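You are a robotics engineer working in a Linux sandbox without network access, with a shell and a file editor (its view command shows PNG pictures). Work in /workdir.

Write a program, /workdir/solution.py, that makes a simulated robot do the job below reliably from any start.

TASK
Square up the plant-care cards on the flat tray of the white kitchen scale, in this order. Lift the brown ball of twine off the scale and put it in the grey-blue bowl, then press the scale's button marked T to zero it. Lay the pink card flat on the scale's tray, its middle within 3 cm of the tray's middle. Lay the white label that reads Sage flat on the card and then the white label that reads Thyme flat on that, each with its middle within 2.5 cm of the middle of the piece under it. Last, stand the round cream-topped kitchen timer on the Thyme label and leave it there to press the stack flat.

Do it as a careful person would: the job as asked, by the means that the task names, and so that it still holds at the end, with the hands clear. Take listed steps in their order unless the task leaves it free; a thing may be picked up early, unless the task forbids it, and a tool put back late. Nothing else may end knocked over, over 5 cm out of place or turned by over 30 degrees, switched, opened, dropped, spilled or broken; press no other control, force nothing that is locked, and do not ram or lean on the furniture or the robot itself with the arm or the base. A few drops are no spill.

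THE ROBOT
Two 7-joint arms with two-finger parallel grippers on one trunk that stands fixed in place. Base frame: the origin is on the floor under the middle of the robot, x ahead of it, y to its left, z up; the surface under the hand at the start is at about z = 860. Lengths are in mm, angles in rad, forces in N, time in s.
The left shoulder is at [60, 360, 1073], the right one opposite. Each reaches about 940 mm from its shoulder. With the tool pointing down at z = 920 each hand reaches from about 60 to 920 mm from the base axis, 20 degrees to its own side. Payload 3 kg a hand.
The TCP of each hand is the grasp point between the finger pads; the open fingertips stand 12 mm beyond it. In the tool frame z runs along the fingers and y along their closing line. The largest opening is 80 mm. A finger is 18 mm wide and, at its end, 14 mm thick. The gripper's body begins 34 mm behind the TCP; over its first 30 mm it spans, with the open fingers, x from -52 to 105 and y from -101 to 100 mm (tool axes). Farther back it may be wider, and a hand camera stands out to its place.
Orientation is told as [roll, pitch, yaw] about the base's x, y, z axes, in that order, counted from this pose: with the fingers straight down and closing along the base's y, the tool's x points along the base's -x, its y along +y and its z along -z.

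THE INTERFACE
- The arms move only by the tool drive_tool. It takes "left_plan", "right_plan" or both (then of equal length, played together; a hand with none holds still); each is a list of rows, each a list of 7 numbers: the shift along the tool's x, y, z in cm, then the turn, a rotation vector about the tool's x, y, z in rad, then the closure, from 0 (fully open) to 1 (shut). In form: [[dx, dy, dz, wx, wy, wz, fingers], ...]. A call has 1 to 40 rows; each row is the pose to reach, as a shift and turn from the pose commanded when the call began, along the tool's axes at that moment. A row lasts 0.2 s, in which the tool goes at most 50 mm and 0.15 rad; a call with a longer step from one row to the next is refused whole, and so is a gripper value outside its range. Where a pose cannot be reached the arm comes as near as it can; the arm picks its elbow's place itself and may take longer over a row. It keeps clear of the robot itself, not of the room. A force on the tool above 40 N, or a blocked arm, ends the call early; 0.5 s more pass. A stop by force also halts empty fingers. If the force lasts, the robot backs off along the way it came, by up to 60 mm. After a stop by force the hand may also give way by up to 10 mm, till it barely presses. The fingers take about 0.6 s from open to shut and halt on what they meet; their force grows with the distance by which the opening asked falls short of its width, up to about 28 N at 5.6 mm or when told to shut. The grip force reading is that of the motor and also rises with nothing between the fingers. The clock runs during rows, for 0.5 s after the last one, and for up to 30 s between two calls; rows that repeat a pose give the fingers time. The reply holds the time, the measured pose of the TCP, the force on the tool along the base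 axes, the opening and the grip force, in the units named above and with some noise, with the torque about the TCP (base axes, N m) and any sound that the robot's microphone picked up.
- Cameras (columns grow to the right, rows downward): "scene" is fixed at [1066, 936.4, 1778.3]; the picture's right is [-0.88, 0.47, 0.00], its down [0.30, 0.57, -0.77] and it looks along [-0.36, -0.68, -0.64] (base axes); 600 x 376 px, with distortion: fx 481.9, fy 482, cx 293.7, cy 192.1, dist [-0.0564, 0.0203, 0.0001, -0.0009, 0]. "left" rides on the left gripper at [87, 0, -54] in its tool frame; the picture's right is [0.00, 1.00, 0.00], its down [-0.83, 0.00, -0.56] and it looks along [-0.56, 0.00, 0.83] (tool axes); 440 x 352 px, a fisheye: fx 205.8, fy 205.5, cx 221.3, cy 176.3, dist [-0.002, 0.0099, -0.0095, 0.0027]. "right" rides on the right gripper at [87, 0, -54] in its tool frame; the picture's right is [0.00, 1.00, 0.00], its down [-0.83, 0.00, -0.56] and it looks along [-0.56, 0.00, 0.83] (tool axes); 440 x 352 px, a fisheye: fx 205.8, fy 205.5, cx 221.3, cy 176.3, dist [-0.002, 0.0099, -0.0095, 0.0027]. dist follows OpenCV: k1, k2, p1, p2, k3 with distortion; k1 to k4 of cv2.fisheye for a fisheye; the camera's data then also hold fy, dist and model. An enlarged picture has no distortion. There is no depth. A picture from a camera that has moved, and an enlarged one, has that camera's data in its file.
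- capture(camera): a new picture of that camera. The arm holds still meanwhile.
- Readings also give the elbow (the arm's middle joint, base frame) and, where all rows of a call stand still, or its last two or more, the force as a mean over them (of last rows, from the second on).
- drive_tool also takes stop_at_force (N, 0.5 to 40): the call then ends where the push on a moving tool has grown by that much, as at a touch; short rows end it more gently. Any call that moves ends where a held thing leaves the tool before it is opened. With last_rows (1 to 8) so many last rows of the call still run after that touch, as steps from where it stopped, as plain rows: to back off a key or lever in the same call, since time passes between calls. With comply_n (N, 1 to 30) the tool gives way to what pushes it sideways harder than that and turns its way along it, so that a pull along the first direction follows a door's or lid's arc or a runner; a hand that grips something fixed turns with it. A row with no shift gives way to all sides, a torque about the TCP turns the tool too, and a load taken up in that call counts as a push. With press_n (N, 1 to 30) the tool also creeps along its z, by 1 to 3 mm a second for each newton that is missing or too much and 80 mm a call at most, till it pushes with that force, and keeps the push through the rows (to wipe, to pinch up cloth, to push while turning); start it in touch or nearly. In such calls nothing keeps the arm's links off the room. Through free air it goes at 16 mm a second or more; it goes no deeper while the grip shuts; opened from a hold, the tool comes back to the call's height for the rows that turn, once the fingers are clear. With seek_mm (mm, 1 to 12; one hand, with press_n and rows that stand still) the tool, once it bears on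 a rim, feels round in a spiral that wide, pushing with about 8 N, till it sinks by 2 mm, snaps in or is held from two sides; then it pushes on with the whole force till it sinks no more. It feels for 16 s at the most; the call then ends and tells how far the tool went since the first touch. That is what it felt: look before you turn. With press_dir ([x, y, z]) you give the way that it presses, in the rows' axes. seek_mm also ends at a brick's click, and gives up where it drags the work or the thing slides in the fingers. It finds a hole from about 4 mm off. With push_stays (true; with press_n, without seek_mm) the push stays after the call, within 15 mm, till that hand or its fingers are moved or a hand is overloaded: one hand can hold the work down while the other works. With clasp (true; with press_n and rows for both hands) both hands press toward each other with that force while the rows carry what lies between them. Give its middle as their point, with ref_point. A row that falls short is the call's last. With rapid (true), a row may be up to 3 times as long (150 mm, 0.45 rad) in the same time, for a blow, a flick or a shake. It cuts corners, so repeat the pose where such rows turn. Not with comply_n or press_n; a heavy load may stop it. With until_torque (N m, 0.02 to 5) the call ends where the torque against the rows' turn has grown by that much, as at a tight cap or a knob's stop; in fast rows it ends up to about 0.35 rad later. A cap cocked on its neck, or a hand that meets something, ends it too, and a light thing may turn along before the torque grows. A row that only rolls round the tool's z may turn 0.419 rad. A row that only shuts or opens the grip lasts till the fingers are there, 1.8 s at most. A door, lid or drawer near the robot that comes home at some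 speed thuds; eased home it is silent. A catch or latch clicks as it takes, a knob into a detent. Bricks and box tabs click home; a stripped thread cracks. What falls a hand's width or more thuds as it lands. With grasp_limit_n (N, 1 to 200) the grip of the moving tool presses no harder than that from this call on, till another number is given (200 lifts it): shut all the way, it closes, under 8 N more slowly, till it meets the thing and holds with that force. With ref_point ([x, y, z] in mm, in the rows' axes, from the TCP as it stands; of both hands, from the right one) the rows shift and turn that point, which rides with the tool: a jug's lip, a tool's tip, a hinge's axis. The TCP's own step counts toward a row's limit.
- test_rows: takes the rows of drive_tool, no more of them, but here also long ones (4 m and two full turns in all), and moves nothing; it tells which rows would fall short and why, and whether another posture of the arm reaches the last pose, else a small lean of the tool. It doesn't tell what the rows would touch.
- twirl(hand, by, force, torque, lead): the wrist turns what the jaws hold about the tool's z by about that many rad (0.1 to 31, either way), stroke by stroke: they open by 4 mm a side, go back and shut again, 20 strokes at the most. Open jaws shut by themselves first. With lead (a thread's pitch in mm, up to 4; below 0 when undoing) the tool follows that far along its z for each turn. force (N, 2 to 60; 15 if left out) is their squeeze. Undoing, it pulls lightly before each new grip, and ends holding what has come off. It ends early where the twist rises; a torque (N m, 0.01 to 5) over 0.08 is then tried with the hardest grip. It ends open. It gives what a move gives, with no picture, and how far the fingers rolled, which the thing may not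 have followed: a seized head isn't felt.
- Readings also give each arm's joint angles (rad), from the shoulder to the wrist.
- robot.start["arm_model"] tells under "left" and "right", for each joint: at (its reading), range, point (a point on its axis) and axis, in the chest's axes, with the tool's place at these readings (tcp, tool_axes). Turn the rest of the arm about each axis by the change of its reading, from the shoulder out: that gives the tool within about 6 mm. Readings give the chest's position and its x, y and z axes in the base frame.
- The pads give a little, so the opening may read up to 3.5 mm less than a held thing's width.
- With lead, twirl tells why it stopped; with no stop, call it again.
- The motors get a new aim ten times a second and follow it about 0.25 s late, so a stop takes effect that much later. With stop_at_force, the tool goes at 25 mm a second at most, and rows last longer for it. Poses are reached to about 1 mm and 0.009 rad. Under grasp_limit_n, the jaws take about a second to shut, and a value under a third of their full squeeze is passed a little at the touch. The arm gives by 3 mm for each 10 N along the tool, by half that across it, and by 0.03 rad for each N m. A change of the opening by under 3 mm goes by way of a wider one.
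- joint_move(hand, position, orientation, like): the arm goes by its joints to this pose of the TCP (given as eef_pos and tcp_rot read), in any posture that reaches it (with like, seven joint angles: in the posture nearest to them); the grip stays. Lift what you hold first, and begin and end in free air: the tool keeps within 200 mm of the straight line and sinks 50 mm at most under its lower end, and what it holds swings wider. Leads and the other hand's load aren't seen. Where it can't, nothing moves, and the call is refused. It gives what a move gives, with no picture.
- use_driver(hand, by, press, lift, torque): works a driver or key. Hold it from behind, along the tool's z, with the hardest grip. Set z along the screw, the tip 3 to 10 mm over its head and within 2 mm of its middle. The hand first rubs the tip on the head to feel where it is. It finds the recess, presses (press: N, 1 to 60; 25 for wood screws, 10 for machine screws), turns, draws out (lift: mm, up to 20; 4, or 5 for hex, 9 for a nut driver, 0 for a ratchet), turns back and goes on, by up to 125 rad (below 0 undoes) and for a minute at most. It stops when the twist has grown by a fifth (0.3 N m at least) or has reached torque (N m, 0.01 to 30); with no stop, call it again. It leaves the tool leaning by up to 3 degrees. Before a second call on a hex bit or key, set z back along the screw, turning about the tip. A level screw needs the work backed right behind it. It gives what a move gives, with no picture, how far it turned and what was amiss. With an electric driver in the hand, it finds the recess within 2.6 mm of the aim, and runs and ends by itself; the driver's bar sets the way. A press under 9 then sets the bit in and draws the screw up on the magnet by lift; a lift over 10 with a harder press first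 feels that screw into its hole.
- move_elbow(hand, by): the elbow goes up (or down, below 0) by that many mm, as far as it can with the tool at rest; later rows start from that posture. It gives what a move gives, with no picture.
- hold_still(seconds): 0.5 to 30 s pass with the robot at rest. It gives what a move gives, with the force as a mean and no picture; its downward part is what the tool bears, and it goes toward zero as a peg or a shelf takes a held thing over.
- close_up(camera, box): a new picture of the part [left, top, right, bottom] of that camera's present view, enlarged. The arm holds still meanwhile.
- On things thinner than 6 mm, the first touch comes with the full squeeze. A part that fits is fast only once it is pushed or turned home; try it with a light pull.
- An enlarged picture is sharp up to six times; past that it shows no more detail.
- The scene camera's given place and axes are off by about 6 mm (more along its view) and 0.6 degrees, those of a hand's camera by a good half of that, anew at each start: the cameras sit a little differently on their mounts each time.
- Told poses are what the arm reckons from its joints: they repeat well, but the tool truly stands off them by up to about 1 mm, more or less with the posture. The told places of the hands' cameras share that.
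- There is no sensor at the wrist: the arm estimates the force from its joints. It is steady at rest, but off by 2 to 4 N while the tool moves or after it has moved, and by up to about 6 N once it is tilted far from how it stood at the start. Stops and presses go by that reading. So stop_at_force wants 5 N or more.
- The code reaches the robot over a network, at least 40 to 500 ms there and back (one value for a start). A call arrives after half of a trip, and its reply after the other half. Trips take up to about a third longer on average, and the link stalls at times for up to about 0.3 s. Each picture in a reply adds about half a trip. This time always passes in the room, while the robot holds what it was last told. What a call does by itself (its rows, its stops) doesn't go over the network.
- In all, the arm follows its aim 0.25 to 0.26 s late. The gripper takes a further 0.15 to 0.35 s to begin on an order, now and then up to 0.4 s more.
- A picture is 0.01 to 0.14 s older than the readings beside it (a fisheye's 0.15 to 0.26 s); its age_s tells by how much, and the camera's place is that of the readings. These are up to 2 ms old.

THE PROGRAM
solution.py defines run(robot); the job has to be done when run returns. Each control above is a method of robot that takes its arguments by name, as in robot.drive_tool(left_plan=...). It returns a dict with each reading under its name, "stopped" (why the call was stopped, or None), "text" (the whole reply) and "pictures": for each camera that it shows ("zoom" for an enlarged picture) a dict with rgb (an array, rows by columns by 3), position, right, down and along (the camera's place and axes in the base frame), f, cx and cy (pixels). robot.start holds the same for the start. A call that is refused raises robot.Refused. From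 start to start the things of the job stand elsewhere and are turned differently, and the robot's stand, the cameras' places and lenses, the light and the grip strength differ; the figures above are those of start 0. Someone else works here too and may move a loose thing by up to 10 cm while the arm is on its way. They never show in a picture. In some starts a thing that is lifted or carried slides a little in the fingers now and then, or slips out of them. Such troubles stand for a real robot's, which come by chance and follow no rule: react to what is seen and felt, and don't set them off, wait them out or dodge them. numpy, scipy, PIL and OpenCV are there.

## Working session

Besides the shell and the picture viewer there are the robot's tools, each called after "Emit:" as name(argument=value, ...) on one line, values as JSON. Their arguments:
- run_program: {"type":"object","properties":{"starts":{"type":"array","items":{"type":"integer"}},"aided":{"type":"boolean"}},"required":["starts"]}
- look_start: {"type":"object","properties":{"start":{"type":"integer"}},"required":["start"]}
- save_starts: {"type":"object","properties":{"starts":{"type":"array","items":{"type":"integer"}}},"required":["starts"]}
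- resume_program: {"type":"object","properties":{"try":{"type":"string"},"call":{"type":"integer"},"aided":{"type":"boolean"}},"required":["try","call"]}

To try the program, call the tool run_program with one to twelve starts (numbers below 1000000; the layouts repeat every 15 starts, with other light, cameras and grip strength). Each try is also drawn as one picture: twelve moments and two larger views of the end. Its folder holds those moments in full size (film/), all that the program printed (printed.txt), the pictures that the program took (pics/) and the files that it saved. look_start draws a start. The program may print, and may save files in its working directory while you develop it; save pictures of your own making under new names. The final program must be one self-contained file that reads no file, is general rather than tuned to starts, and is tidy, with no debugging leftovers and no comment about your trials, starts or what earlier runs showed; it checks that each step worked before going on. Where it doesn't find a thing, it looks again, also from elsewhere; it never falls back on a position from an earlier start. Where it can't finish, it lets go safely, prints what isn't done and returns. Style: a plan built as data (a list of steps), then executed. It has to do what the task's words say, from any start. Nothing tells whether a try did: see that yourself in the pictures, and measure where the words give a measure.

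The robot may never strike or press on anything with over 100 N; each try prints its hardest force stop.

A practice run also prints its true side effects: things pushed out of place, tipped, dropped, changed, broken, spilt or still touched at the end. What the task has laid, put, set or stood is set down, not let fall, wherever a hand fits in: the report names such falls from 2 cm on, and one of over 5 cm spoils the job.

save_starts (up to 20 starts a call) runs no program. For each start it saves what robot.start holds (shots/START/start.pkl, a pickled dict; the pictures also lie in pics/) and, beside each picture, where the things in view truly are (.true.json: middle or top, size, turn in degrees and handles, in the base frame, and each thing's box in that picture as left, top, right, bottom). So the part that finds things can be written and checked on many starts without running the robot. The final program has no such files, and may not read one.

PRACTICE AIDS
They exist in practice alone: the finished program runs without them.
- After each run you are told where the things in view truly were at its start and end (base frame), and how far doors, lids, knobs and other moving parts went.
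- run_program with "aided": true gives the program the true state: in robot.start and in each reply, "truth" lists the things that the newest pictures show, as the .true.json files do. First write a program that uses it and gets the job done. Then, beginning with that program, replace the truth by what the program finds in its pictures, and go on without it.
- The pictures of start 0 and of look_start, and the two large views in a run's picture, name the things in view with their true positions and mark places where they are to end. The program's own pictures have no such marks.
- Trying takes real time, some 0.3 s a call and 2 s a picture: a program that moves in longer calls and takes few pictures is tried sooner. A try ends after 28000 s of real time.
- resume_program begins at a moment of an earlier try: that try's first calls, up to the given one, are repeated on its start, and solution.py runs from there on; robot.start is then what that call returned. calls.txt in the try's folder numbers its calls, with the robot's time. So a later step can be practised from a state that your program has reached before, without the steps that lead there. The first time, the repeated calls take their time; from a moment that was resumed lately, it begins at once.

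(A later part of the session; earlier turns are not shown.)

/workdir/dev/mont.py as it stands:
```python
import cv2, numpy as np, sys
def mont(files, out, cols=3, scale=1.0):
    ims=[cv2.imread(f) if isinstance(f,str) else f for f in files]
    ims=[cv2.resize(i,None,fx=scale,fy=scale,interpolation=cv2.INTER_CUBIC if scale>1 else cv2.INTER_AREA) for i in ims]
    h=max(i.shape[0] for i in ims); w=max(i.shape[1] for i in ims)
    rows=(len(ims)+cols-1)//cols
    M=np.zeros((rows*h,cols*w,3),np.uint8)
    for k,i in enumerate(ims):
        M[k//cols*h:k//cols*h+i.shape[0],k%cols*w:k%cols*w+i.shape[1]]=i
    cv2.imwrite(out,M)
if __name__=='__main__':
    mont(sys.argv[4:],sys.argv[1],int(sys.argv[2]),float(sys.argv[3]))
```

View /workdir/dev/m1.png

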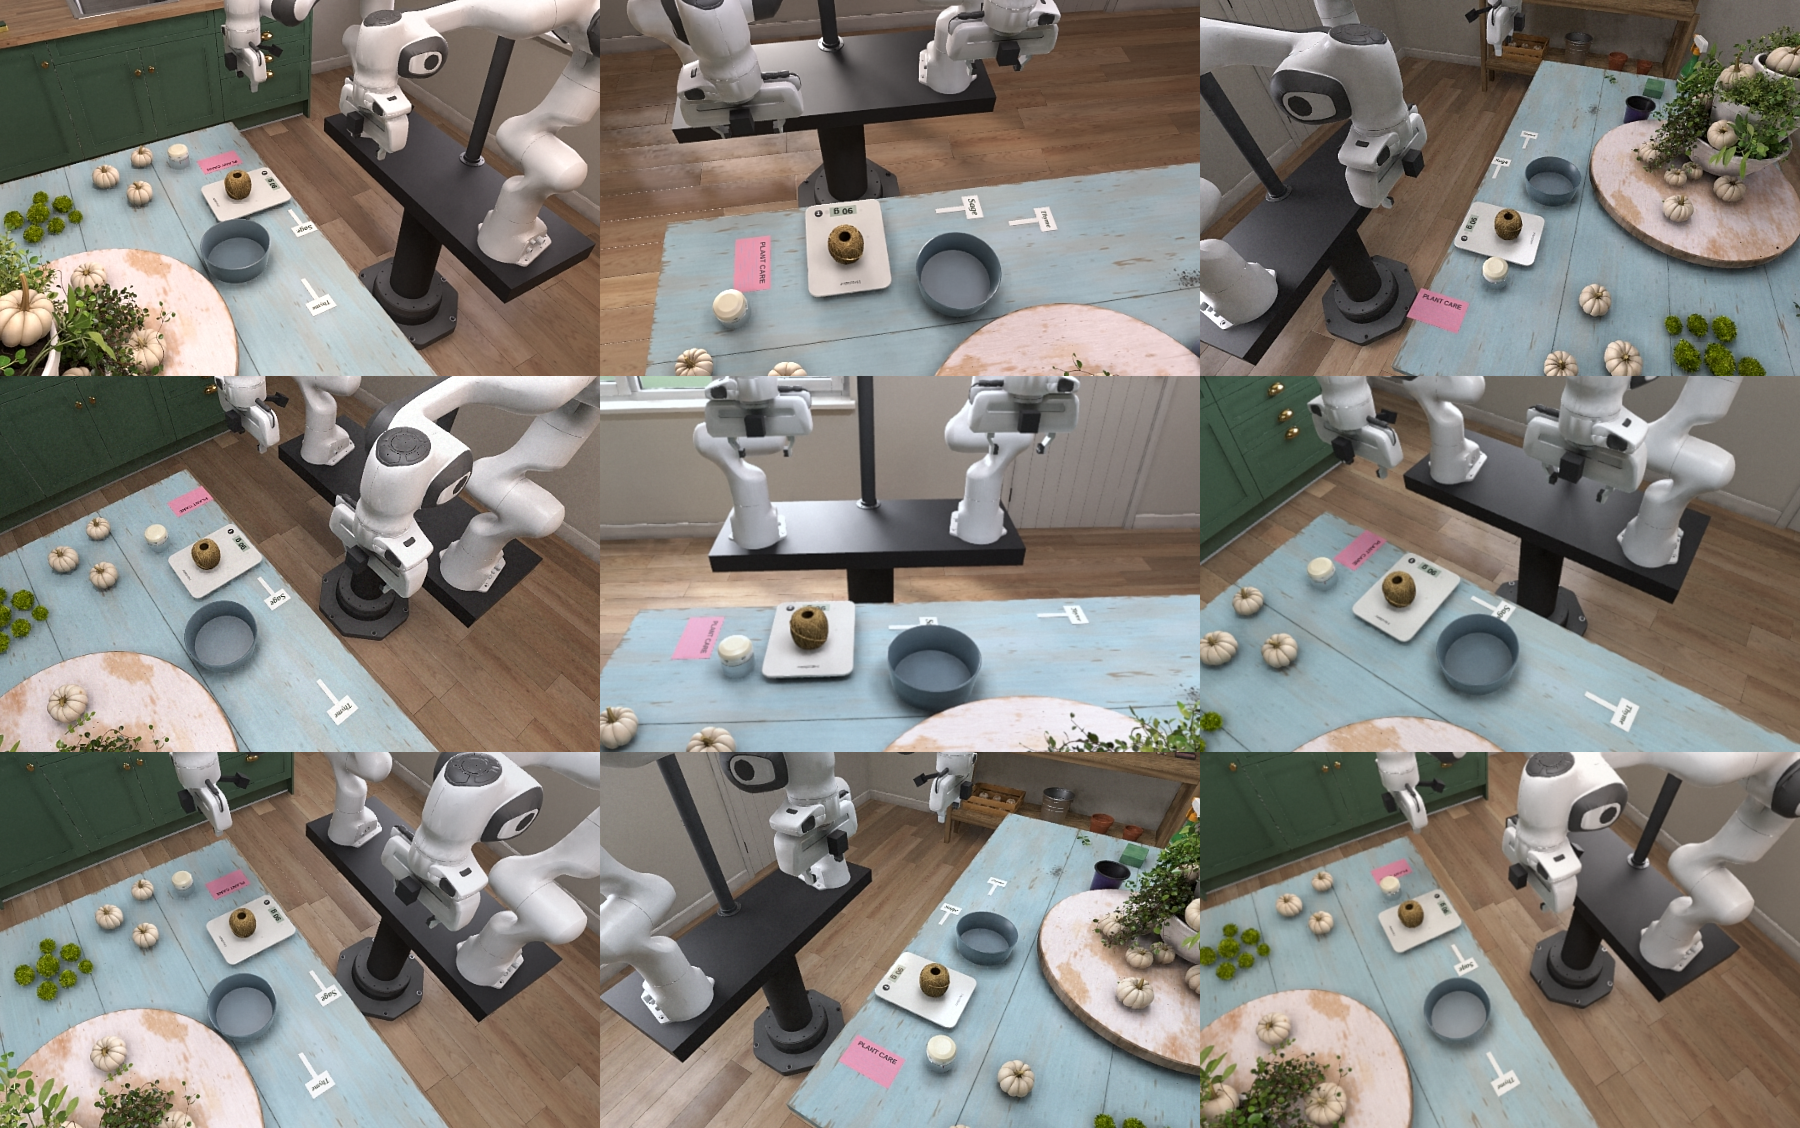

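View /workdir/dev/m2.png

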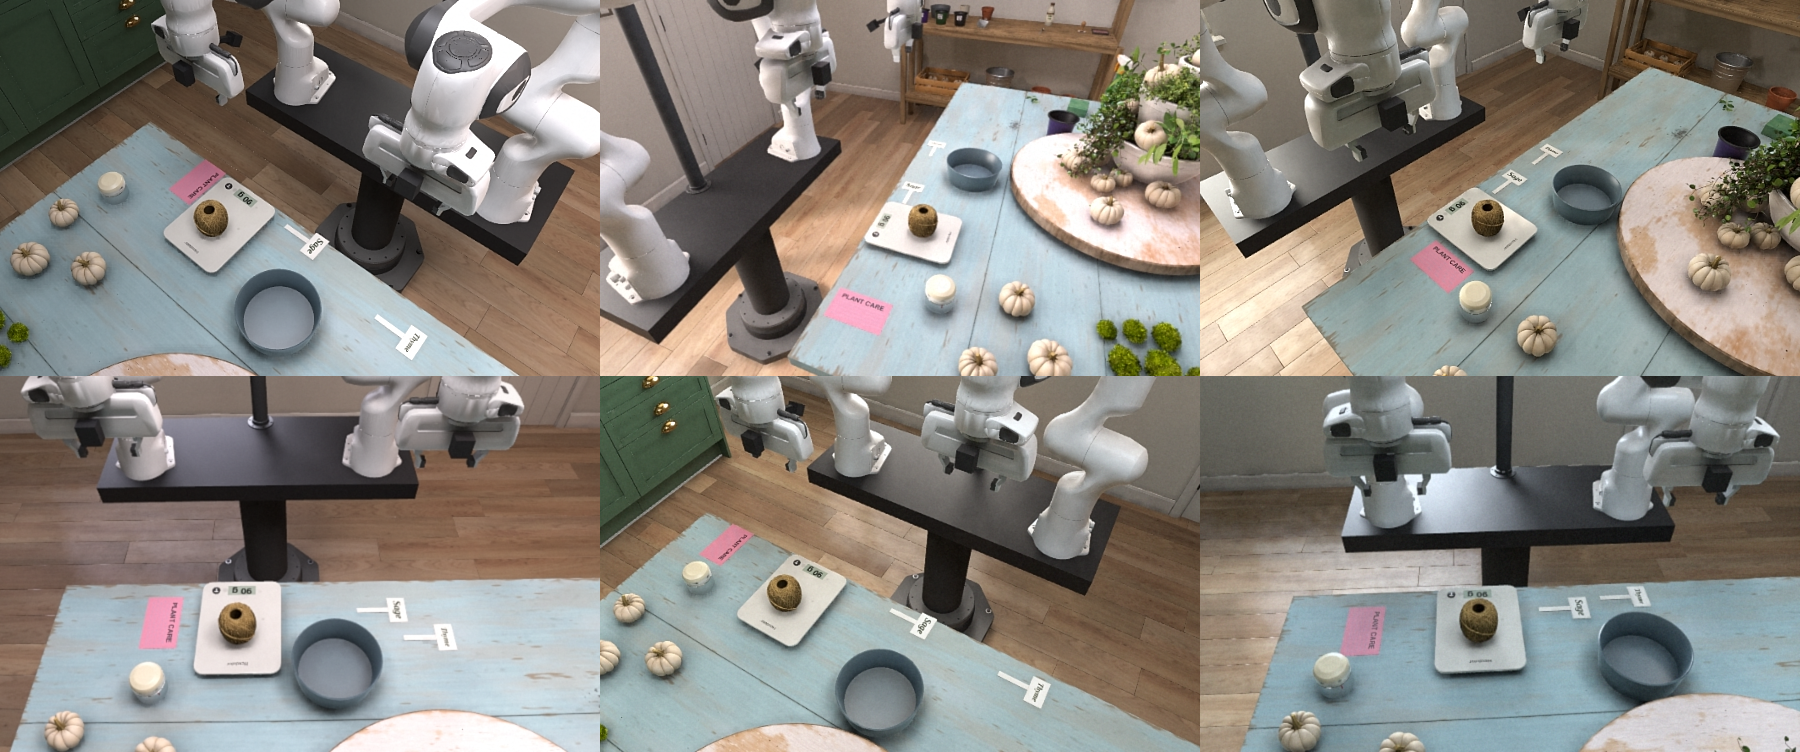

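```bash
cd /workdir; cat > dev/base.py <<'E'
import numpy as np, cv2
from scipy.spatial.transform import Rotation as Rot
R0=np.diag([-1.,1,-1])
def ori(roll=0,pitch=0,yaw=0): return Rot.from_euler('xyz',[roll,pitch,yaw]).as_matrix()@R0
def rpy(R): return Rot.from_matrix(R@R0).as_euler('xyz')
def project(pic,P):
    P=np.asarray(P,float); d=P-pic['position']
    x,y,z=d@pic['right'],d@pic['down'],d@pic['along']
    m=pic.get('model'); k=pic.get('dist')
    if m=='fisheye':
        r=np.hypot(x,y)+1e-9; t=np.arctan2(r,z); t2=t*t
        s=t*(1+t2*(k[0]+t2*(k[1]+t2*(k[2]+t2*k[3]))))/r
        u,v=x*s,y*s
    else:
        u,v=x/z,y/z
        if m=='radial':
            r2=u*u+v*v; s=1+r2*(k[0]+r2*(k[1]+r2*k[4]))
            u,v=u*s+2*k[2]*u*v+k[3]*(r2+2*u*u), v*s+k[2]*(r2+2*v*v)+2*k[3]*u*v
    return np.stack([pic['cx']+pic['f']*u,pic['cy']+pic.get('fy',pic['f'])*v],-1)
class Arm:
    def __init__(s,robot,hand):
        s.robot=robot; s.hand=hand; s.last=robot.start; s.grip=1-robot.start[hand+'_finger_gap']/80; s.grip=float(np.clip(s.grip,0,1))
    def get(s,k): return np.array(s.last[s.hand+'_'+k])
    @property
    def p(s): return s.get('eef_pos')
    @property
    def R(s): return ori(*s.get('tcp_rot'))
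    def rows(s,p=None,R=None,gap=None,step=35,turn=.12,hold=0):
        p=s.p if p is None else np.array(p,float); R=s.R if R is None else R
        d=s.R.T@(p-s.p); w=Rot.from_matrix(s.R.T@R).as_rotvec()
        if gap is not None: s.grip=float(np.clip(1-gap/80,0,1))
        n=int(max(1,np.ceil(np.linalg.norm(d)/step),np.ceil(np.linalg.norm(w)/turn)))
        rows=[[*(d*k/n/10),*(w*k/n),s.grip] for k in range(1,n+1)]
        return [[float(a) for a in r] for r in rows+[rows[-1]]*hold]
    def go(s,p=None,R=None,gap=None,step=35,turn=.12,hold=0,**kw):
        s.last=s.robot.drive_tool(**{s.hand+'_plan':s.rows(p,R,gap,step,turn,hold)},**kw)
        s.say('go',kw); return s.last
    def say(s,*a):
        print(s.hand,*a,'t',s.last['t'],s.p,s.get('tcp_rot'),'F',s.get('wrist_force'),'gap',s.get('finger_gap'),s.get('finger_force'),s.last['stopped'])
    def zoom(s,P,half,cam=None):
        cam=cam or s.hand
        pic=s.robot.capture(camera=cam)['pictures'][cam]
        u,v=project(pic,P)
        r=s.robot.close_up(camera=cam,box=[int(u-half),int(v-half),int(u+half),int(v+half)])
        return r
def truth(r,name):
    for t in r['truth'] if isinstance(r['truth'],list) else r['truth']['things']:
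        if t['name']==name: return np.array(t.get('centre',t.get('top')))
E
cat > dev/e1.py <<'E'
def run(robot):
    print(robot.start['truth'])
    L,Rr=Arm(robot,'left'),Arm(robot,'right')
    r=Rr.go([640,-200,1020],hold=2); print(r['text']); print(r.keys(), r['pictures'].keys())
    r=Rr.zoom([809,-301,890],40); print(r['text']); print({k:(v if k!='rgb' else v.shape) for k,v in r['pictures']['zoom'].items()})
    Rr.zoom([695,-253,860],70)
    Rr.zoom([610,-80,878],70)
    Rr.zoom([710,-60,913],50)
    L.go([640,220,1000],hold=2)
    L.zoom([605,100,861],60)
    L.zoom([691,334,861],60)
    L.zoom(L.p,110)
    L.go(gap=0,hold=3)
    L.zoom(L.p,50)
    L.zoom([809,-301,890],25,'scene')
    L.zoom([690,-60,890],55,'scene')
    L.zoom(L.p,40,'scene')
    print(robot.test_rows(left_plan=L.rows([758,-60,892],ori())[-1:])['text'])
E
cat dev/base.py dev/e1.py > solution.py
```

```text
(no output)
```

Emit:
run_program(starts=[0], aided=true)

```text
start 0: the program crashed; ended at 14 s after 16 calls; force stops 0; side effects: none; picture: runs/002_start0/film.png
truly, at the start (base frame, mm): ball of twine middle [710.0, -60.0, 913.0], turned -90.0 degrees; soaking bowl middle [805.0, 149.0, 890.0], turned -165.0 degrees; kitchen scale tare button middle [604.0, -115.0, 879.0], slid to -0.0 (shut 0.0, open 2.0); index card middle [695.0, -253.0, 861.0], turned 0.0 degrees; kitchen scale pan top [708.0, -60.0, 878.0], turned -90.0 degrees; sage plant label middle [605.0, 100.0, 861.0], turned 0.0 degrees; thyme plant label middle [691.0, 334.0, 861.0], turned 0.0 degrees; kitchen timer middle [809.0, -301.0, 877.0], turned 170.0 degrees; kitchen scale middle [690.0, -60.0, 869.0], turned -90.0 degrees; dial middle [809.0, -301.0, 908.0], turned to 0.0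 degrees (shut 0.0, open 355.0); mini pumpkin middle [911.0, -360.0, 893.0], turned -166.0 degrees; mini pumpkin middle [960.0, -190.0, 893.0], turned -27.0 degrees
truly, at the end (base frame, mm): ball of twine middle [710.0, -60.0, 913.0], turned -90.0 degrees; soaking bowl middle [805.0, 149.0, 890.0], turned -165.0 degrees; kitchen scale tare button middle [604.0, -115.0, 879.0], slid to -0.0 (shut 0.0, open 2.0); index card middle [695.0, -253.0, 861.0], turned 0.0 degrees; kitchen scale pan top [708.0, -60.0, 878.0], turned -90.0 degrees; sage plant label middle [605.0, 100.0, 861.0], turned 0.0 degrees; thyme plant label middle [691.0, 334.0, 861.0], turned 0.0 degrees; kitchen timer middle [809.0, -301.0, 877.0], turned 170.0 degrees; kitchen scale middle [690.0, -60.0, 869.0], turned -90.0 degrees; dial middle [809.0, -301.0, 908.0], turned to 0.0 degrees (shut 0.0, open 355.0); mini pumpkin middle [911.0, -360.0, 893.0], turned -166.0 degrees; mini pumpkin middle [960.0, -190.0, 893.0], turned -27.0 degrees; mini pumpkin middle [1030.0, -309.0, 892.0], turned -125.0 degrees
truly, parts that move: kitchen scale tare button slides from 0 (shut) to 2 (open) mm: -0 at the start, -0 to -0 on the way, -0 at the end; dial turns from 0 (shut) to 355 (open) degrees: 0 at the start, 0 to 0 on the way, 0 at the end
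t go {} t 1.9 [ 640.3 -199.6 1019.7] [0. 0. 0.] F [-0.4  0.   1.3] gap 79.9 0.1 None
t: 1.9
left_eef_pos: [499.3, 223.7, 1160.5]
left_tcp_rot: [0.0, 0.0, 0.0]
left_wrist_force: [0.7, -0.1, 0.2]
left_mean force: [0.55, 0.1, 0.2]
left_ft_torque: [-0.03, 0.09, 0.11]
left_finger_gap: 79.9
left_finger_force: 0.1
left_joint angles: [0.124, -0.319, 0.155, 2.178, 0.051, 1.281, 0.257]
left_elbow: [37.1, 350.0, 1399.1]
right_eef_pos: [640.3, -199.6, 1019.7]
right_tcp_rot: [0.0, 0.0, 0.0]
right_wrist_force: [-0.4, 0.0, 1.3]
right_mean force: [0.0, 0.47, 0.84]
right_ft_torque: [0.2, 0.2, 0.17]
right_finger_gap: 79.9
right_finger_force: 0.1
right_joint angles: [0.194, 0.209, 0.08, 1.932, -0.021, 1.0, 0.283]
right_elbow: [202.0, -325.0, 1365.0]
right joints allow a turn about the tool's z of: [1.745, -4.014]
chest position: [0.1, -0.1, 1072.8]
chest axes: [[1.0, 0.0, 0.0], [0.0, 1.0, 0.0], [0.0, 0.0, 1.0]]
dict_keys(['stopped', 'text', 't', 'left_eef_pos', 'left_tcp_rot', 'left_wrist_force', 'left_mean force', 'left_ft_torque', 'left_finger_gap', 'left_finger_force', 'left_joint angles', 'left_elbow', 'right_eef_pos', 'right_tcp_rot', 'right_wrist_force', 'right_mean force', 'right_ft_torque', 'right_finger_gap', 'right_finger_force', 'right_joint angles', 'right_elbow', "right joints allow a turn about the tool's z of", 'chest position', 'chest axes', 'truth', 'pictures']) dict_keys([])
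4.17 times; it has an f, cx and cy of its own
{'position': array([ 553.5, -198.6, 1073.3]), 'right': array([ 5.e-04,  1.e+00, -5.e-04]), 'down': array([ 8.270e-01, -1.000e-04,  5.622e-01]), 'along': array([ 5.622e-01, -7.000e-04, -8.270e-01]), 'f': 858.1, 'cx': 548.9, 'cy': -125.7, 'age_s': 0.227, 'rgb': (440, 440, 3)}
left go {} t 9.8 [ 639.8  220.8 1000.3] [0. 0. 0.] F [-0.5 -1.1 -0.4] gap 79.9 0.0 None
Traceback (most recent call last):
  File "solution.py", line 60, in run
    L.zoom(L.p,110)
    ~~~~~~^^^^^^^^^
  File "solution.py", line 44, in zoom
    r=s.robot.close_up(camera=cam,box=[int(u-half),int(v-half),int(u+half),int(v+half)])
Refused: 371 is not a number from 0 to 352
```

```bash
cd /workdir; ls runs/002_start0 runs/002_start0/pics; cat runs/002_start0/calls.txt; head -c 600 runs/002_start0/printed.txt; python3 dev/mont.py dev/m1.png 3 1.2 runs/002_start0/pics/*zoom*.png
```

```text
runs/002_start0:
calls.txt
film
film.png
pics
printed.txt
solution.py

runs/002_start0/pics:
000_left.json
000_left.png
000_right.json
000_right.png
000_scene.json
000_scene.png
002_right.json
002_right.png
003_zoom.json
003_zoom.png
004_right.json
004_right.png
005_zoom.json
005_zoom.png
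006_right.json
006_right.png
007_zoom.json
007_zoom.png
009_right.json
009_right.png
010_zoom.json
010_zoom.png
012_left.json
012_left.png
013_zoom.json
013_zoom.png
015_left.json
015_left.png
016_zoom.json
016_zoom.png
017_left.json
017_left.png
1 1.9 s drive_tool
2 2.4 s capture
3 3.1 s close_up
4 3.7 s capture
5 4.3 s close_up
6 5.0 s capture
7 5.6 s close_up
8 6.3 s capture
9 6.9 s close_up
10 9.8 s drive_tool
11 10.2 s capture
12 10.9 s close_up
13 11.6 s capture
14 12.2 s close_up
15 12.9 s capture
[{'name': 'ball of twine', 'centre': [710.0, -60.0, 913.0], 'size': [74.0, 74.0, 71.0], 'yaw': -90.0, 'tilt': 0, 'foot_top_z': [878.0, 949.0]}, {'name': 'soaking bowl', 'centre': [805.0, 149.0, 890.0], 'size': [170.0, 166.0, 61.0], 'yaw': -165.0, 'tilt': 0, 'foot_top_z': [860.0, 921.0]}, {'name': 'kitchen scale tare button', 'centre': [604.0, -115.0, 879.0], 'handles': [[604.0, -115.0, 881.0]], 'moves': 'slides', 'axis': [0.0, 0.0, -1.0], 'now': -0.0, 'shut_open': [0.0, 2.0]}, {'name': 'index card', 'centre': [695.0, -253.0, 861.0], 'size': [127.0, 76.0, 1.0], 'yaw': 0.0, 'tilt': 0, 'foot_top_
```

View /workdir/dev/m1.png

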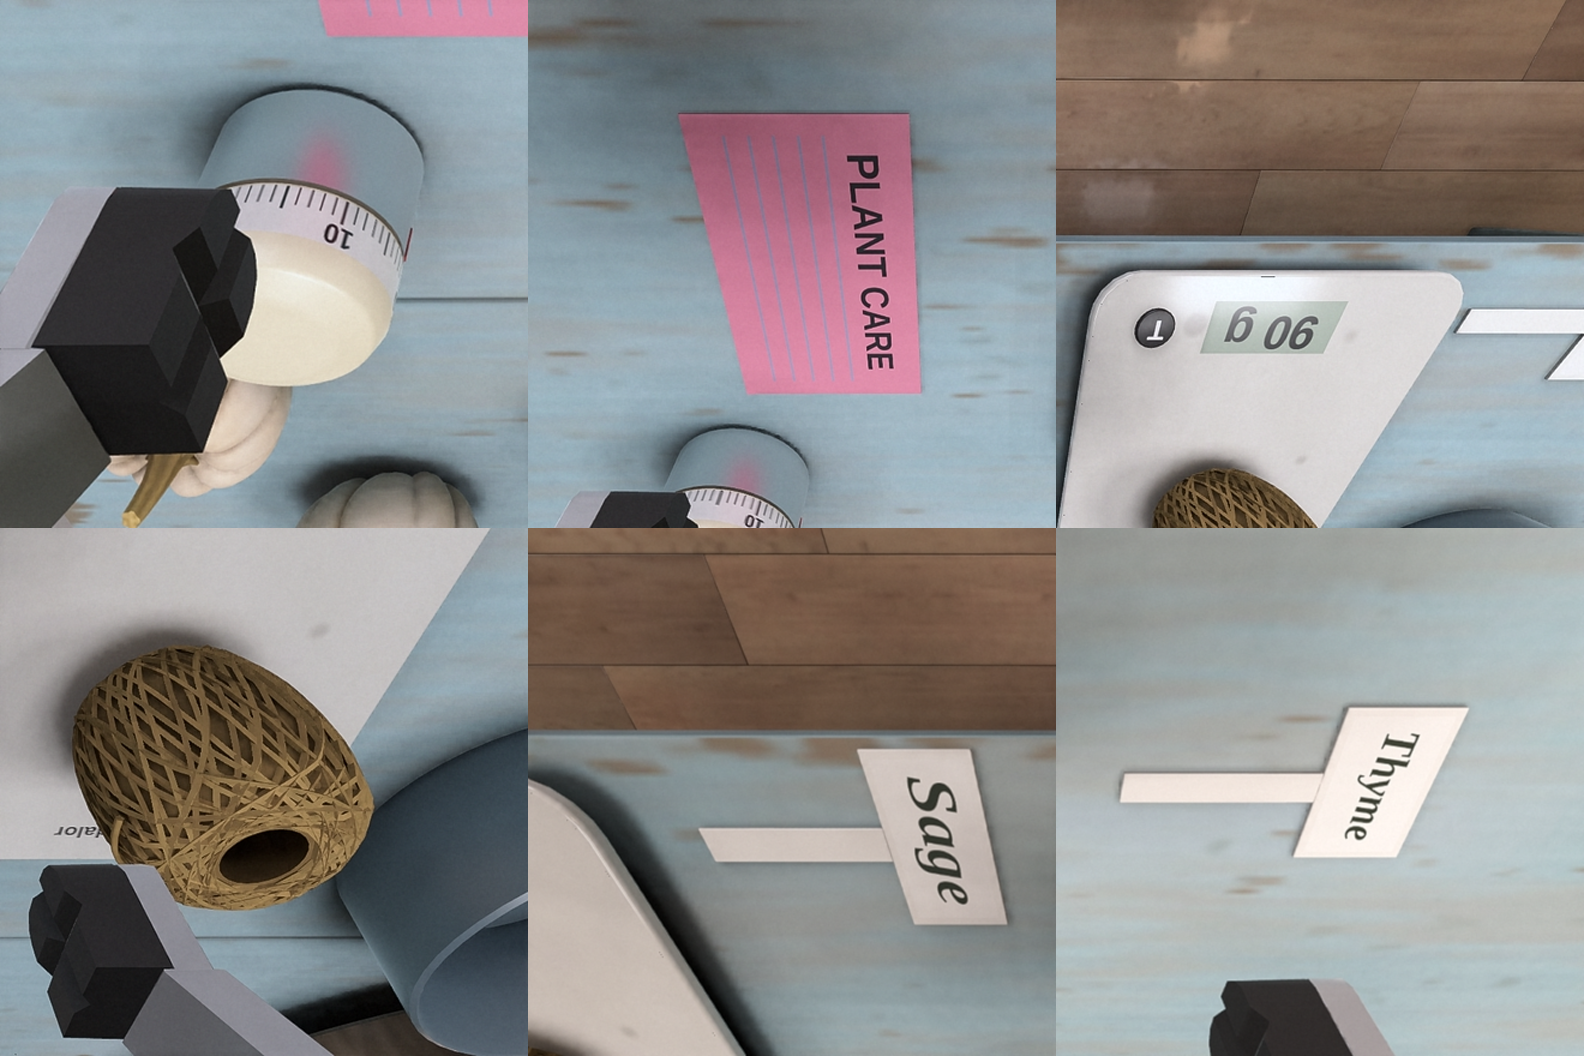

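```bash
cd /workdir; cat > dev/util.py <<'E'
import json,glob,pickle,sys,os
sys.path.insert(0,'/workdir/dev')
from base import *
from mont import mont
def load(path):
    path=path.replace('.png','').replace('.json','')
    d=json.load(open(path+'.json'))
    d={k:(np.array(v) if isinstance(v,list) else v) for k,v in d.items()}
    d['rgb']=cv2.imread(path+'.png')[...,::-1].copy()
    return d
def top(pic,c,half,z,res=0.5):
    a=np.arange(-half,half,res)
    X,Y=np.meshgrid(c[0]-a,c[1]-a,indexing='ij')
    uv=project(pic,np.stack([X,Y,np.full_like(X,z)],-1)).astype(np.float32)
    return cv2.remap(pic['rgb'],uv[...,0],uv[...,1],cv2.INTER_CUBIC)
def grid(im,c,half,res,step=10):
    im=im.copy()
    for k in np.arange(-(half//step)*step,half,step):
        i=int((half+k)/res); col=(255,0,0) if k==0 else (0,0,0)
        o=im.copy(); cv2.line(o,(i,0),(i,9999),col,1); cv2.line(o,(0,i),(9999,i),col,1); im=cv2.addWeighted(im,.7,o,.3,0)
    return im
E
python3 - <<'E'
import sys; sys.path.insert(0,'dev')
from util import *
d='runs/002_start0/pics/'
ims=[]
for f,c,z,h in [('013_zoom',(605,100),862,70),('016_zoom',(691,334),862,70),('005_zoom',(695,-253),861,70),('007_zoom',(620,-60),878,105)]:
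    ims.append(grid(top(load(d+f),c,h,z,h/280),c,h,h/280)[...,::-1])
mont(ims,'dev/m1.png',2,1)
E
```

```text
(no output)
```

View /workdir/dev/m1.png

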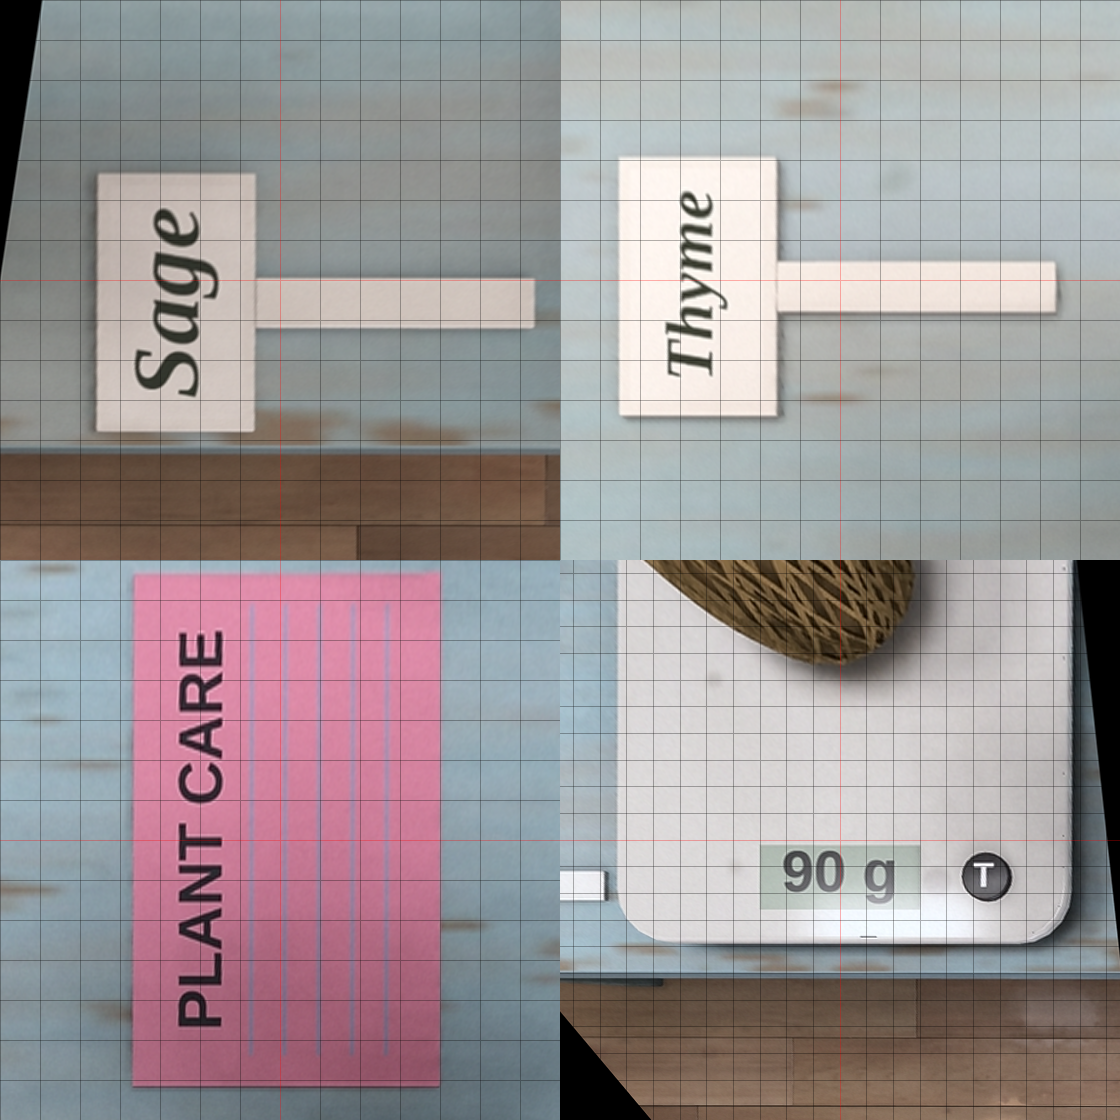

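```bash
cd /workdir; cat >> dev/base.py <<'E'
class Kin:
    def __init__(s,start,hand):
        m=start['arm_model'][hand]
        s.at=np.array(m['at']); s.lo,s.hi=np.array(m['range']).T
        C=np.array(start['chest axes']).T; o=np.array(start['chest position'])
        s.pt=np.array(m['point'])@C.T+o; s.ax=np.array(m['axis'])@C.T; s.ax/=np.linalg.norm(s.ax,axis=1)[:,None]
        s.tcp=C@np.array(m['tcp'])+o; s.R=Rot.from_matrix(C@np.array(m['tool_axes']).T).as_matrix()
    def fk(s,q):
        R=np.eye(3); t=np.zeros(3); P=[];A=[]
        Rs=Rot.from_rotvec(s.ax*(q-s.at)[:,None]).as_matrix()
        for i in range(7):
            P.append(R@s.pt[i]+t); A.append(R@s.ax[i])
            t=t+R@(s.pt[i]-Rs[i]@s.pt[i]); R=R@Rs[i]
        return R@s.tcp+t,R@s.R,np.array(P),np.array(A)
    def ik(s,p,R,q,n=80):
        q=np.array(q,float)
        for _ in range(n):
            pp,RR,P,A=s.fk(q)
            e=np.r_[(p-pp)/300,Rot.from_matrix(R@RR.T).as_rotvec()]
            if np.abs(e).max()<3e-4: return q,True
            J=np.r_[np.cross(A,pp-P).T/300,A.T]
            dq=J.T@np.linalg.solve(J@J.T+1e-3*np.eye(6),e)
            q=np.clip(q+dq*min(1,.3/np.abs(dq).max()),s.lo,s.hi)
        return q,False
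E
cat > dev/k1.py <<'E'
from util import *
np.set_printoptions(precision=2,suppress=True,linewidth=200)
st=pickle.load(open('/workdir/shots/0/start.pkl','rb'))
K=Kin(st,'right')
rng=np.random.default_rng(0)
def horiz(yaw,side,tilt=0):
    z=np.array([np.cos(yaw)*np.cos(tilt),np.sin(yaw)*np.cos(tilt),-np.sin(tilt)]); x=side*np.array([-np.sin(yaw),np.cos(yaw),0]); return np.c_[x,np.cross(z,x),z]
for p in [(550,-250,861),(555,-60,880)]:
  for yaw in [0,0.5,-.5]:
    for side in [1,-1]:
        R=horiz(yaw,side); sols=[]
        for k in range(60):
            q,ok=K.ik(np.array(p,float),R,rng.uniform(K.lo,K.hi))
            if ok: sols.append((min((q-K.lo).min(),(K.hi-q).min()),q))
        sols.sort(key=lambda a:-a[0])
        print(p,yaw,side,len(sols))
        for m,q in sols[:3]: print('    %.2f'%m,q,K.fk(q)[2][3],K.fk(q)[2][5])
E
cd dev; python3 k1.py
```

```text
(550, -250, 861) 0 1 17
    0.47 [ 1.8   1.19 -1.06  2.56 -2.37  0.9  -0.79] [  58.71  -43.56 1153.08] [ 342.97 -188.22  923.83]
    0.46 [ 1.78  1.14 -1.05  2.57 -2.37  0.94 -0.83] [  68.3   -47.81 1167.92] [ 342.93 -190.68  926.17]
    0.42 [ 1.59  0.88 -0.96  2.61 -2.44  1.13 -1.03] [ 121.51  -85.29 1238.11] [ 343.01 -204.6   936.49]
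(550, -250, 861) 0 -1 14
    0.25 [ 1.82 -1.42 -2.14  2.65  2.62  1.4   0.4 ] [ 206.34 -652.   1075.81] [ 343.01 -331.09  895.2 ]
    0.20 [ 1.25  0.6  -0.73  2.64 -2.56  1.33  1.88] [ 184.38 -159.55 1298.49] [ 342.99 -223.52  944.89]
    0.15 [ 0.67  0.43 -0.26  2.67 -2.71  1.48  1.65] [ 233.84 -249.18 1325.98] [ 343.01 -243.28  948.72]
(550, -250, 861) 0.5 1 18
    0.48 [-1.31  1.09  1.05  2.56  2.32  0.91 -2.22] [ 204.98 -631.35 1182.49] [ 393.96 -396.12  931.03]
    0.48 [-1.31  1.08  1.05  2.56  2.32  0.92 -2.22] [ 205.84 -630.09 1184.43] [ 393.79 -395.82  931.3 ]
    0.44 [ 2.06 -0.79 -2.23  2.6   2.4   1.14 -2.  ] [ 239.31 -559.64 1258.96] [ 386.05 -381.79  940.98]
(550, -250, 861) 0.5 -1 13
    0.49 [-1.37  1.19  1.07  2.55  2.3   0.84  0.85] [ 192.29 -647.31 1154.27] [ 396.29 -400.38  926.93]
    0.44 [-1.11  0.82  0.93  2.6   2.39  1.13  1.12] [ 237.13 -566.42 1253.58] [ 386.76 -382.96  940.16]
    0.42 [-0.97  0.7   0.84  2.61  2.43  1.22  1.21] [ 248.43 -528.78 1279.34] [ 383.22 -376.46  943.33]
(550, -250, 861) -0.5 1 30
    0.58 [ 1.54  0.79 -0.89  2.46 -1.79  0.98 -1.54] [ 132.72 -101.86 1258.97] [ 369.45 -148.75  949.06]
    0.54 [ 0.66  0.48 -0.07  2.5  -2.04  1.47 -1.7 ] [ 237.71 -230.36 1314.06] [ 362.96 -160.62  948.37]
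    0.54 [ 0.59  0.48 -0.01  2.5  -2.05  1.49 -1.71] [ 242.6  -237.94 1314.36] [ 362.51 -161.41  948.25]
(550, -250, 861) -0.5 -1 25
    0.55 [ 0.97  0.52 -0.36  2.49 -1.97  1.34  1.49] [ 211.17 -191.96 1308.39] [ 365.03 -156.84  948.7 ]
    0.53 [ 0.39  0.49  0.18  2.51 -2.1   1.57  1.4 ] [ 257.95 -262.82 1313.57] [ 361.09 -164.05  947.66]
    0.52 [ 0.2   0.51  0.35  2.52 -2.15  1.64  1.36] [ 272.09 -287.93 1310.33] [ 359.54 -166.89  947.03]
(555, -60, 880) 0 1 30
    0.62 [ 1.26  0.55 -0.47  2.36 -2.24  1.21 -1.64] [ 164.34 -154.14 1303.72] [348.01 -66.05 967.88]
    0.62 [ 1.25  0.55 -0.46  2.36 -2.24  1.21 -1.64] [ 165.55 -155.26 1304.16] [347.96 -66.3  967.87]
    0.55 [ 0.93  0.49 -0.14  2.37 -2.31  1.33 -1.73] [ 202.1  -190.1  1312.66] [347.99 -73.8  967.02]
(555, -60, 880) 0 -1 27
    0.54 [ 1.38  0.59 -0.58  2.35 -2.21  1.15  1.54] [ 147.79 -139.56 1297.05] [347.99 -62.8  967.95]
    0.42 [ 1.67  0.76 -0.86  2.32 -2.12  0.97  1.65] [  96.38  -99.14 1265.71] [348.01 -52.87 967.68]
    0.22 [-0.11  0.71  0.82  2.43 -2.65  1.67  1.06] [ 313.2  -328.5  1276.51] [ 348.01 -103.23  956.63]
(555, -60, 880) 0.5 1 8
    0.22 [ 1.96  1.23 -1.11  2.42 -2.65  1.02 -0.66] [  11.7   -44.84 1142.98] [340.06 -98.3  934.17]
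    0.19 [ 1.9   1.12 -1.09  2.43 -2.68  1.07 -0.76] [  31.57  -51.1  1174.58] [ 342.62 -102.99  940.41]
    0.13 [-0.82  1.19  1.1   2.45  2.74  1.16 -2.49] [ 323.58 -534.92 1153.87] [ 406.92 -220.71  933.4 ]
(555, -60, 880) 0.5 -1 14
    0.20 [-0.93  1.43  1.14  2.42  2.66  1.05  0.45] [ 309.12 -570.98 1081.78] [ 411.34 -228.8   918.22]
    0.20 [ 2.21 -1.43 -2.01  2.42  2.66  1.05  0.45] [ 309.39 -570.62 1082.79] [ 411.29 -228.73  918.45]
    0.11 [ 2.09  1.55 -1.16  2.38 -2.59  0.86 -3.53] [ -32.6   -47.91 1047.92] [334.37 -87.89 913.7 ]
(555, -60, 880) -0.5 1 15
    0.91 [ 1.41  0.71 -0.55  2.13 -1.53  1.22 -1.95] [ 143.35 -111.54 1267.49] [357.72  10.7  961.9 ]
    0.91 [ 1.56  0.78 -0.71  2.13 -1.44  1.11 -1.96] [ 115.85  -93.83 1253.4 ] [357.42  10.14 961.65]
    0.65 [ 1.87  1.08 -1.05  2.15 -1.14  0.78 -2.05] [  39.33  -54.5  1186.04] [353.98   3.79 958.28]
(555, -60, 880) -0.5 -1 20
    0.90 [ 0.81  0.62  0.08  2.13 -1.76  1.54  1.17] [ 226.31 -173.76 1283.12] [356.98   9.27 961.09]
    0.90 [ 0.9   0.61 -0.01  2.13 -1.73  1.5   1.18] [ 215.63 -164.98 1283.34] [357.22   9.71 961.3 ]
    0.88 [ 1.22  0.65 -0.34  2.13 -1.61  1.34  1.19] [ 173.5  -132.56 1277.66] [357.77  10.72 961.76]
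```

```bash
cd /workdir; cat > dev/e2.py <<'E'
def horiz(yaw,side,tilt=0):
    z=np.array([np.cos(yaw)*np.cos(tilt),np.sin(yaw)*np.cos(tilt),-np.sin(tilt)]); x=side*np.array([-np.sin(yaw),np.cos(yaw),0]); return np.c_[x,np.cross(z,x),z]
def show(robot,name,A,P=None):
    pic=robot.start['pictures']['scene']
    u,v=project(pic,A.p if P is None else P)
    r=robot.close_up(camera='scene',box=[int(u-50),int(v-35),int(u+50),int(v+35)])
    r=robot.capture(camera=A.hand)
    print('   TRUTH',[t for t in r['truth'] if t['name']==name])
def run(robot):
    L,A=Arm(robot,'left'),Arm(robot,'right')
    c=truth(robot.start,'index card')
    A.go([c[0]+10,c[1],900],ori(),gap=30,hold=2)
    A.go([c[0]+10,c[1],878],ori(),hold=2)
    print(A.go([c[0]+10,c[1],865],step=1.5,stop_at_force=5)['text'])
    show(robot,'index card',A)
    print(A.go([601,c[1],A.p[2]],ori(),step=6,press_n=6,hold=2)['text'])
    A.go(A.p+[0,0,60],ori(),gap=40,hold=1)
    show(robot,'index card',A)
    A.go([520,c[1],1000],ori())
    R=horiz(-.2,-1)
    A.last=robot.joint_move(hand='right',position=[470,c[1]+20,950],orientation=list(rpy(R)),like=[1.0,.55,-.45,2.55,-2.3,1.33,1.6]); A.say('jm'); print(A.last['text'])
    show(robot,'index card',A)
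    A.go([480,c[1]+15,861],R,hold=2)
    show(robot,'index card',A)
    A.go([551,c[1],861],R,step=10,hold=2)
    show(robot,'index card',A)
    A.go(gap=0,hold=3)
    show(robot,'index card',A)
    A.go([551,c[1],900],R,step=10,hold=2)
    show(robot,'index card',A)
    print(A.last['text'])
E
cat dev/base.py dev/e2.py > solution.py
```

```text
(no output)
```

Emit:
run_program(starts=[0], aided=true)

```text
start 0: the program ran to its end; ended at 38 s after 25 calls; force stops 0; side effects: none; picture: runs/003_start0/film.png
truly, at the start (base frame, mm): ball of twine middle [710.0, -60.0, 913.0], turned -90.0 degrees; soaking bowl middle [805.0, 149.0, 890.0], turned -165.0 degrees; kitchen scale tare button middle [604.0, -115.0, 879.0], slid to -0.0 (shut 0.0, open 2.0); index card middle [695.0, -253.0, 861.0], turned 0.0 degrees; kitchen scale pan top [708.0, -60.0, 878.0], turned -90.0 degrees; sage plant label middle [605.0, 100.0, 861.0], turned 0.0 degrees; thyme plant label middle [691.0, 334.0, 861.0], turned 0.0 degrees; kitchen timer middle [809.0, -301.0, 877.0], turned 170.0 degrees; kitchen scale middle [690.0, -60.0, 869.0], turned -90.0 degrees; dial middle [809.0, -301.0, 908.0], turned to 0.0 degrees (shut 0.0, open 355.0); mini pumpkin middle [911.0, -360.0, 893.0], turned -166.0 degrees; mini pumpkin middle [960.0, -190.0, 893.0], turned -27.0 degrees
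truly, at the end (base frame, mm): ball of twine middle [710.0, -60.0, 913.0], turned -90.0 degrees; soaking bowl middle [805.0, 149.0, 890.0], turned -165.0 degrees; kitchen scale tare button middle [604.0, -115.0, 879.0], slid to -0.0 (shut 0.0, open 2.0); index card middle [629.0, -253.0, 861.0], turned 0.0 degrees; kitchen scale pan top [708.0, -60.0, 878.0], turned -90.0 degrees; sage plant label middle [605.0, 100.0, 861.0], turned 0.0 degrees; thyme plant label middle [691.0, 334.0, 861.0], turned 0.0 degrees; kitchen timer middle [809.0, -301.0, 877.0], turned 170.0 degrees; kitchen scale middle [690.0, -60.0, 869.0], turned -90.0 degrees; dial middle [809.0, -301.0, 908.0], turned to 0.0 degrees (shut 0.0, open 355.0); mini pumpkin middle [911.0, -360.0, 893.0], turned -166.0 degrees; mini pumpkin middle [960.0, -190.0, 893.0], turned -27.0 degrees
truly, parts that move: kitchen scale tare button slides from 0 (shut) to 2 (open) mm: -0 at the start, -0 to -0 on the way, -0 at the end; dial turns from 0 (shut) to 355 (open) degrees: 0 at the start, 0 to 0 on the way, 0 at the end
e: 0.1
left_joint angles: [0.124, -0.319, 0.155, 2.178, 0.051, 1.281, 0.257]
left_elbow: [37.1, 350.0, 1399.1]
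right_eef_pos: [469.5, -232.8, 949.7]
right_tcp_rot: [-1.571, -0.001, 1.37]
right_wrist_force: [2.9, 0.2, 1.5]
right_ft_torque: [0.28, -0.38, 0.16]
right_finger_gap: 39.8
right_finger_force: 0.0
right_joint angles: [0.417, -0.002, 0.227, 2.901, -2.283, 1.408, 1.389]
right_elbow: [125.8, -311.0, 1388.9]
chest position: [-0.1, -0.1, 1072.8]
chest axes: [[1.0, 0.0, 0.0001], [0.0, 1.0, 0.0], [-0.0001, 0.0, 1.0]]
   TRUTH [{'name': 'index card', 'centre': [629.0, -253.0, 861.0], 'size': [127.0, 76.0, 1.0], 'yaw': 0.0, 'tilt': 0, 'foot_top_z': [860.0, 861.0]}]
right go {} t 24.7 [ 480.2 -237.9  861.3] [-1.571  0.     1.37 ] F [1.2 1.3 0.6] gap 39.8 0.0 None
   TRUTH [{'name': 'index card', 'centre': [629.0, -253.0, 861.0], 'size': [127.0, 76.0, 1.0], 'yaw': 0.0, 'tilt': 0, 'foot_top_z': [860.0, 861.0]}]
right go {} t 29.2 [ 551.  -253.5  860.9] [-1.569  0.     1.37 ] F [ 3.5  1.3 -0.3] gap 39.8 0.0 None
   TRUTH [{'name': 'index card', 'centre': [629.0, -253.0, 861.0], 'size': [127.0, 76.0, 1.0], 'yaw': 0.0, 'tilt': 0, 'foot_top_z': [860.0, 861.0]}]
right go {} t 32.6 [ 551.  -253.4  860.9] [-1.571  0.     1.37 ] F [3.3 1.5 0.4] gap 0.0 22.3 None
   TRUTH [{'name': 'index card', 'centre': [629.0, -253.0, 861.0], 'size': [127.0, 76.0, 1.0], 'yaw': 0.0, 'tilt': 0, 'foot_top_z': [860.0, 861.0]}]
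right go {} t 36.1 [ 551.2 -252.9  900. ] [-1.571  0.     1.37 ] F [2.6 1.  0.5] gap 0.0 21.9 None
   TRUTH [{'name': 'index card', 'centre': [629.0, -253.0, 861.0], 'size': [127.0, 76.0, 1.0], 'yaw': 0.0, 'tilt': 0, 'foot_top_z': [860.0, 861.0]}]
t: 36.1
left_eef_pos: [499.2, 223.7, 1160.5]
left_tcp_rot: [0.0, 0.0, 0.0]
left_wrist_force: [0.2, -1.2, 1.0]
left_mean force: [0.11, -1.09, 0.98]
left_ft_torque: [0.07, 0.04, -0.06]
left_finger_gap: 79.9
left_finger_force: 0.0
left_joint angles: [0.124, -0.319, 0.155, 2.178, 0.051, 1.281, 0.257]
left_elbow: [37.1, 350.0, 1399.1]
right_eef_pos: [551.2, -252.9, 900.0]
right_tcp_rot: [-1.571, 0.0, 1.37]
right_wrist_force: [2.6, 1.0, 0.5]
right_mean force: [2.2, 0.78, 0.49]
right_ft_torque: [0.19, -0.29, -0.01]
right_finger_gap: 0.0
right_finger_force: 21.9
right_joint angles: [0.342, 0.295, 0.103, 2.676, -2.496, 1.45, 1.443]
right_elbow: [218.1, -294.9, 1351.0]
right joints allow a turn about the tool's z of: [0.698, -5.236]
chest position: [0.0, -0.1, 1072.8]
chest axes: [[1.0, 0.0, 0.0], [0.0, 1.0, 0.0], [0.0, 0.0, 1.0]]
```

```bash
cd /workdir; grep -E "^right (go|jm)|TRUTH|mean force|touch|press" runs/003_start0/printed.txt | grep -v left_ | head -12 | cut -c1-250; ls runs/003_start0/pics/*zoom.png;  python3 dev/mont.py dev/m1.png 3 0.8 $(ls runs/003_start0/pics/*zoom.png | head -6)
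```

```text
right go {} t 2.8 [ 705.1 -253.   899.7] [-0.002  0.002  0.002] F [ 0.1  0.  -0.3] gap 29.9 0.1 None
right go {} t 4.3 [ 705.3 -252.9  877.9] [-0.002  0.002  0.002] F [-0.7  0.5  1.2] gap 29.9 0.1 None
right go {'stop_at_force': 5} t 6.5 [ 705.2 -253.   873.3] [-0.002  0.002  0.002] F [-0.7 -0.9  0.9] gap 29.9 0.1 stopped in row 6 (right hand): the force on the tool changed by as much as was asked; the commanded pose now lies on the row's line, as 
   TRUTH [{'name': 'index card', 'centre': [695.0, -253.0, 861.0], 'size': [127.0, 76.0, 1.0], 'yaw': 0.0, 'tilt': 0, 'foot_top_z': [860.0, 861.0]}]
right go {'press_n': 6} t 12.7 [ 600.6 -253.   873.2] [ 0.    -0.002  0.   ] F [ 1.8 -0.7  8.3] gap 29.9 0.0 None
right_mean force: [2.32, 0.05, 7.51]
right go {} t 14.2 [ 600.2 -252.8  931. ] [ 0.    -0.002 -0.009] F [-1.4 -0.2  0. ] gap 39.8 0.1 None
   TRUTH [{'name': 'index card', 'centre': [629.0, -253.0, 861.0], 'size': [127.0, 76.0, 1.0], 'yaw': 0.0, 'tilt': 0, 'foot_top_z': [860.0, 861.0]}]
right go {} t 17.3 [ 520.  -253.8  999.9] [ 0.005 -0.002  0.002] F [ 0.   0.3 -0.2] gap 39.8 0.1 None
right jm t 21.5 [ 469.5 -232.8  949.7] [-1.571e+00 -1.000e-03  1.370e+00] F [2.9 0.2 1.5] gap 39.8 0.0 None
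   TRUTH [{'name': 'index card', 'centre': [629.0, -253.0, 861.0], 'size': [127.0, 76.0, 1.0], 'yaw': 0.0, 'tilt': 0, 'foot_top_z': [860.0, 861.0]}]
right go {} t 24.7 [ 480.2 -237.9  861.3] [-1.571  0.     1.37 ] F [1.2 1.3 0.6] gap 39.8 0.0 None
runs/003_start0/pics/005_zoom.png
runs/003_start0/pics/010_zoom.png
runs/003_start0/pics/015_zoom.png
runs/003_start0/pics/018_zoom.png
runs/003_start0/pics/022_zoom.png
runs/003_start0/pics/025_zoom.png
runs/003_start0/pics/029_zoom.png
```

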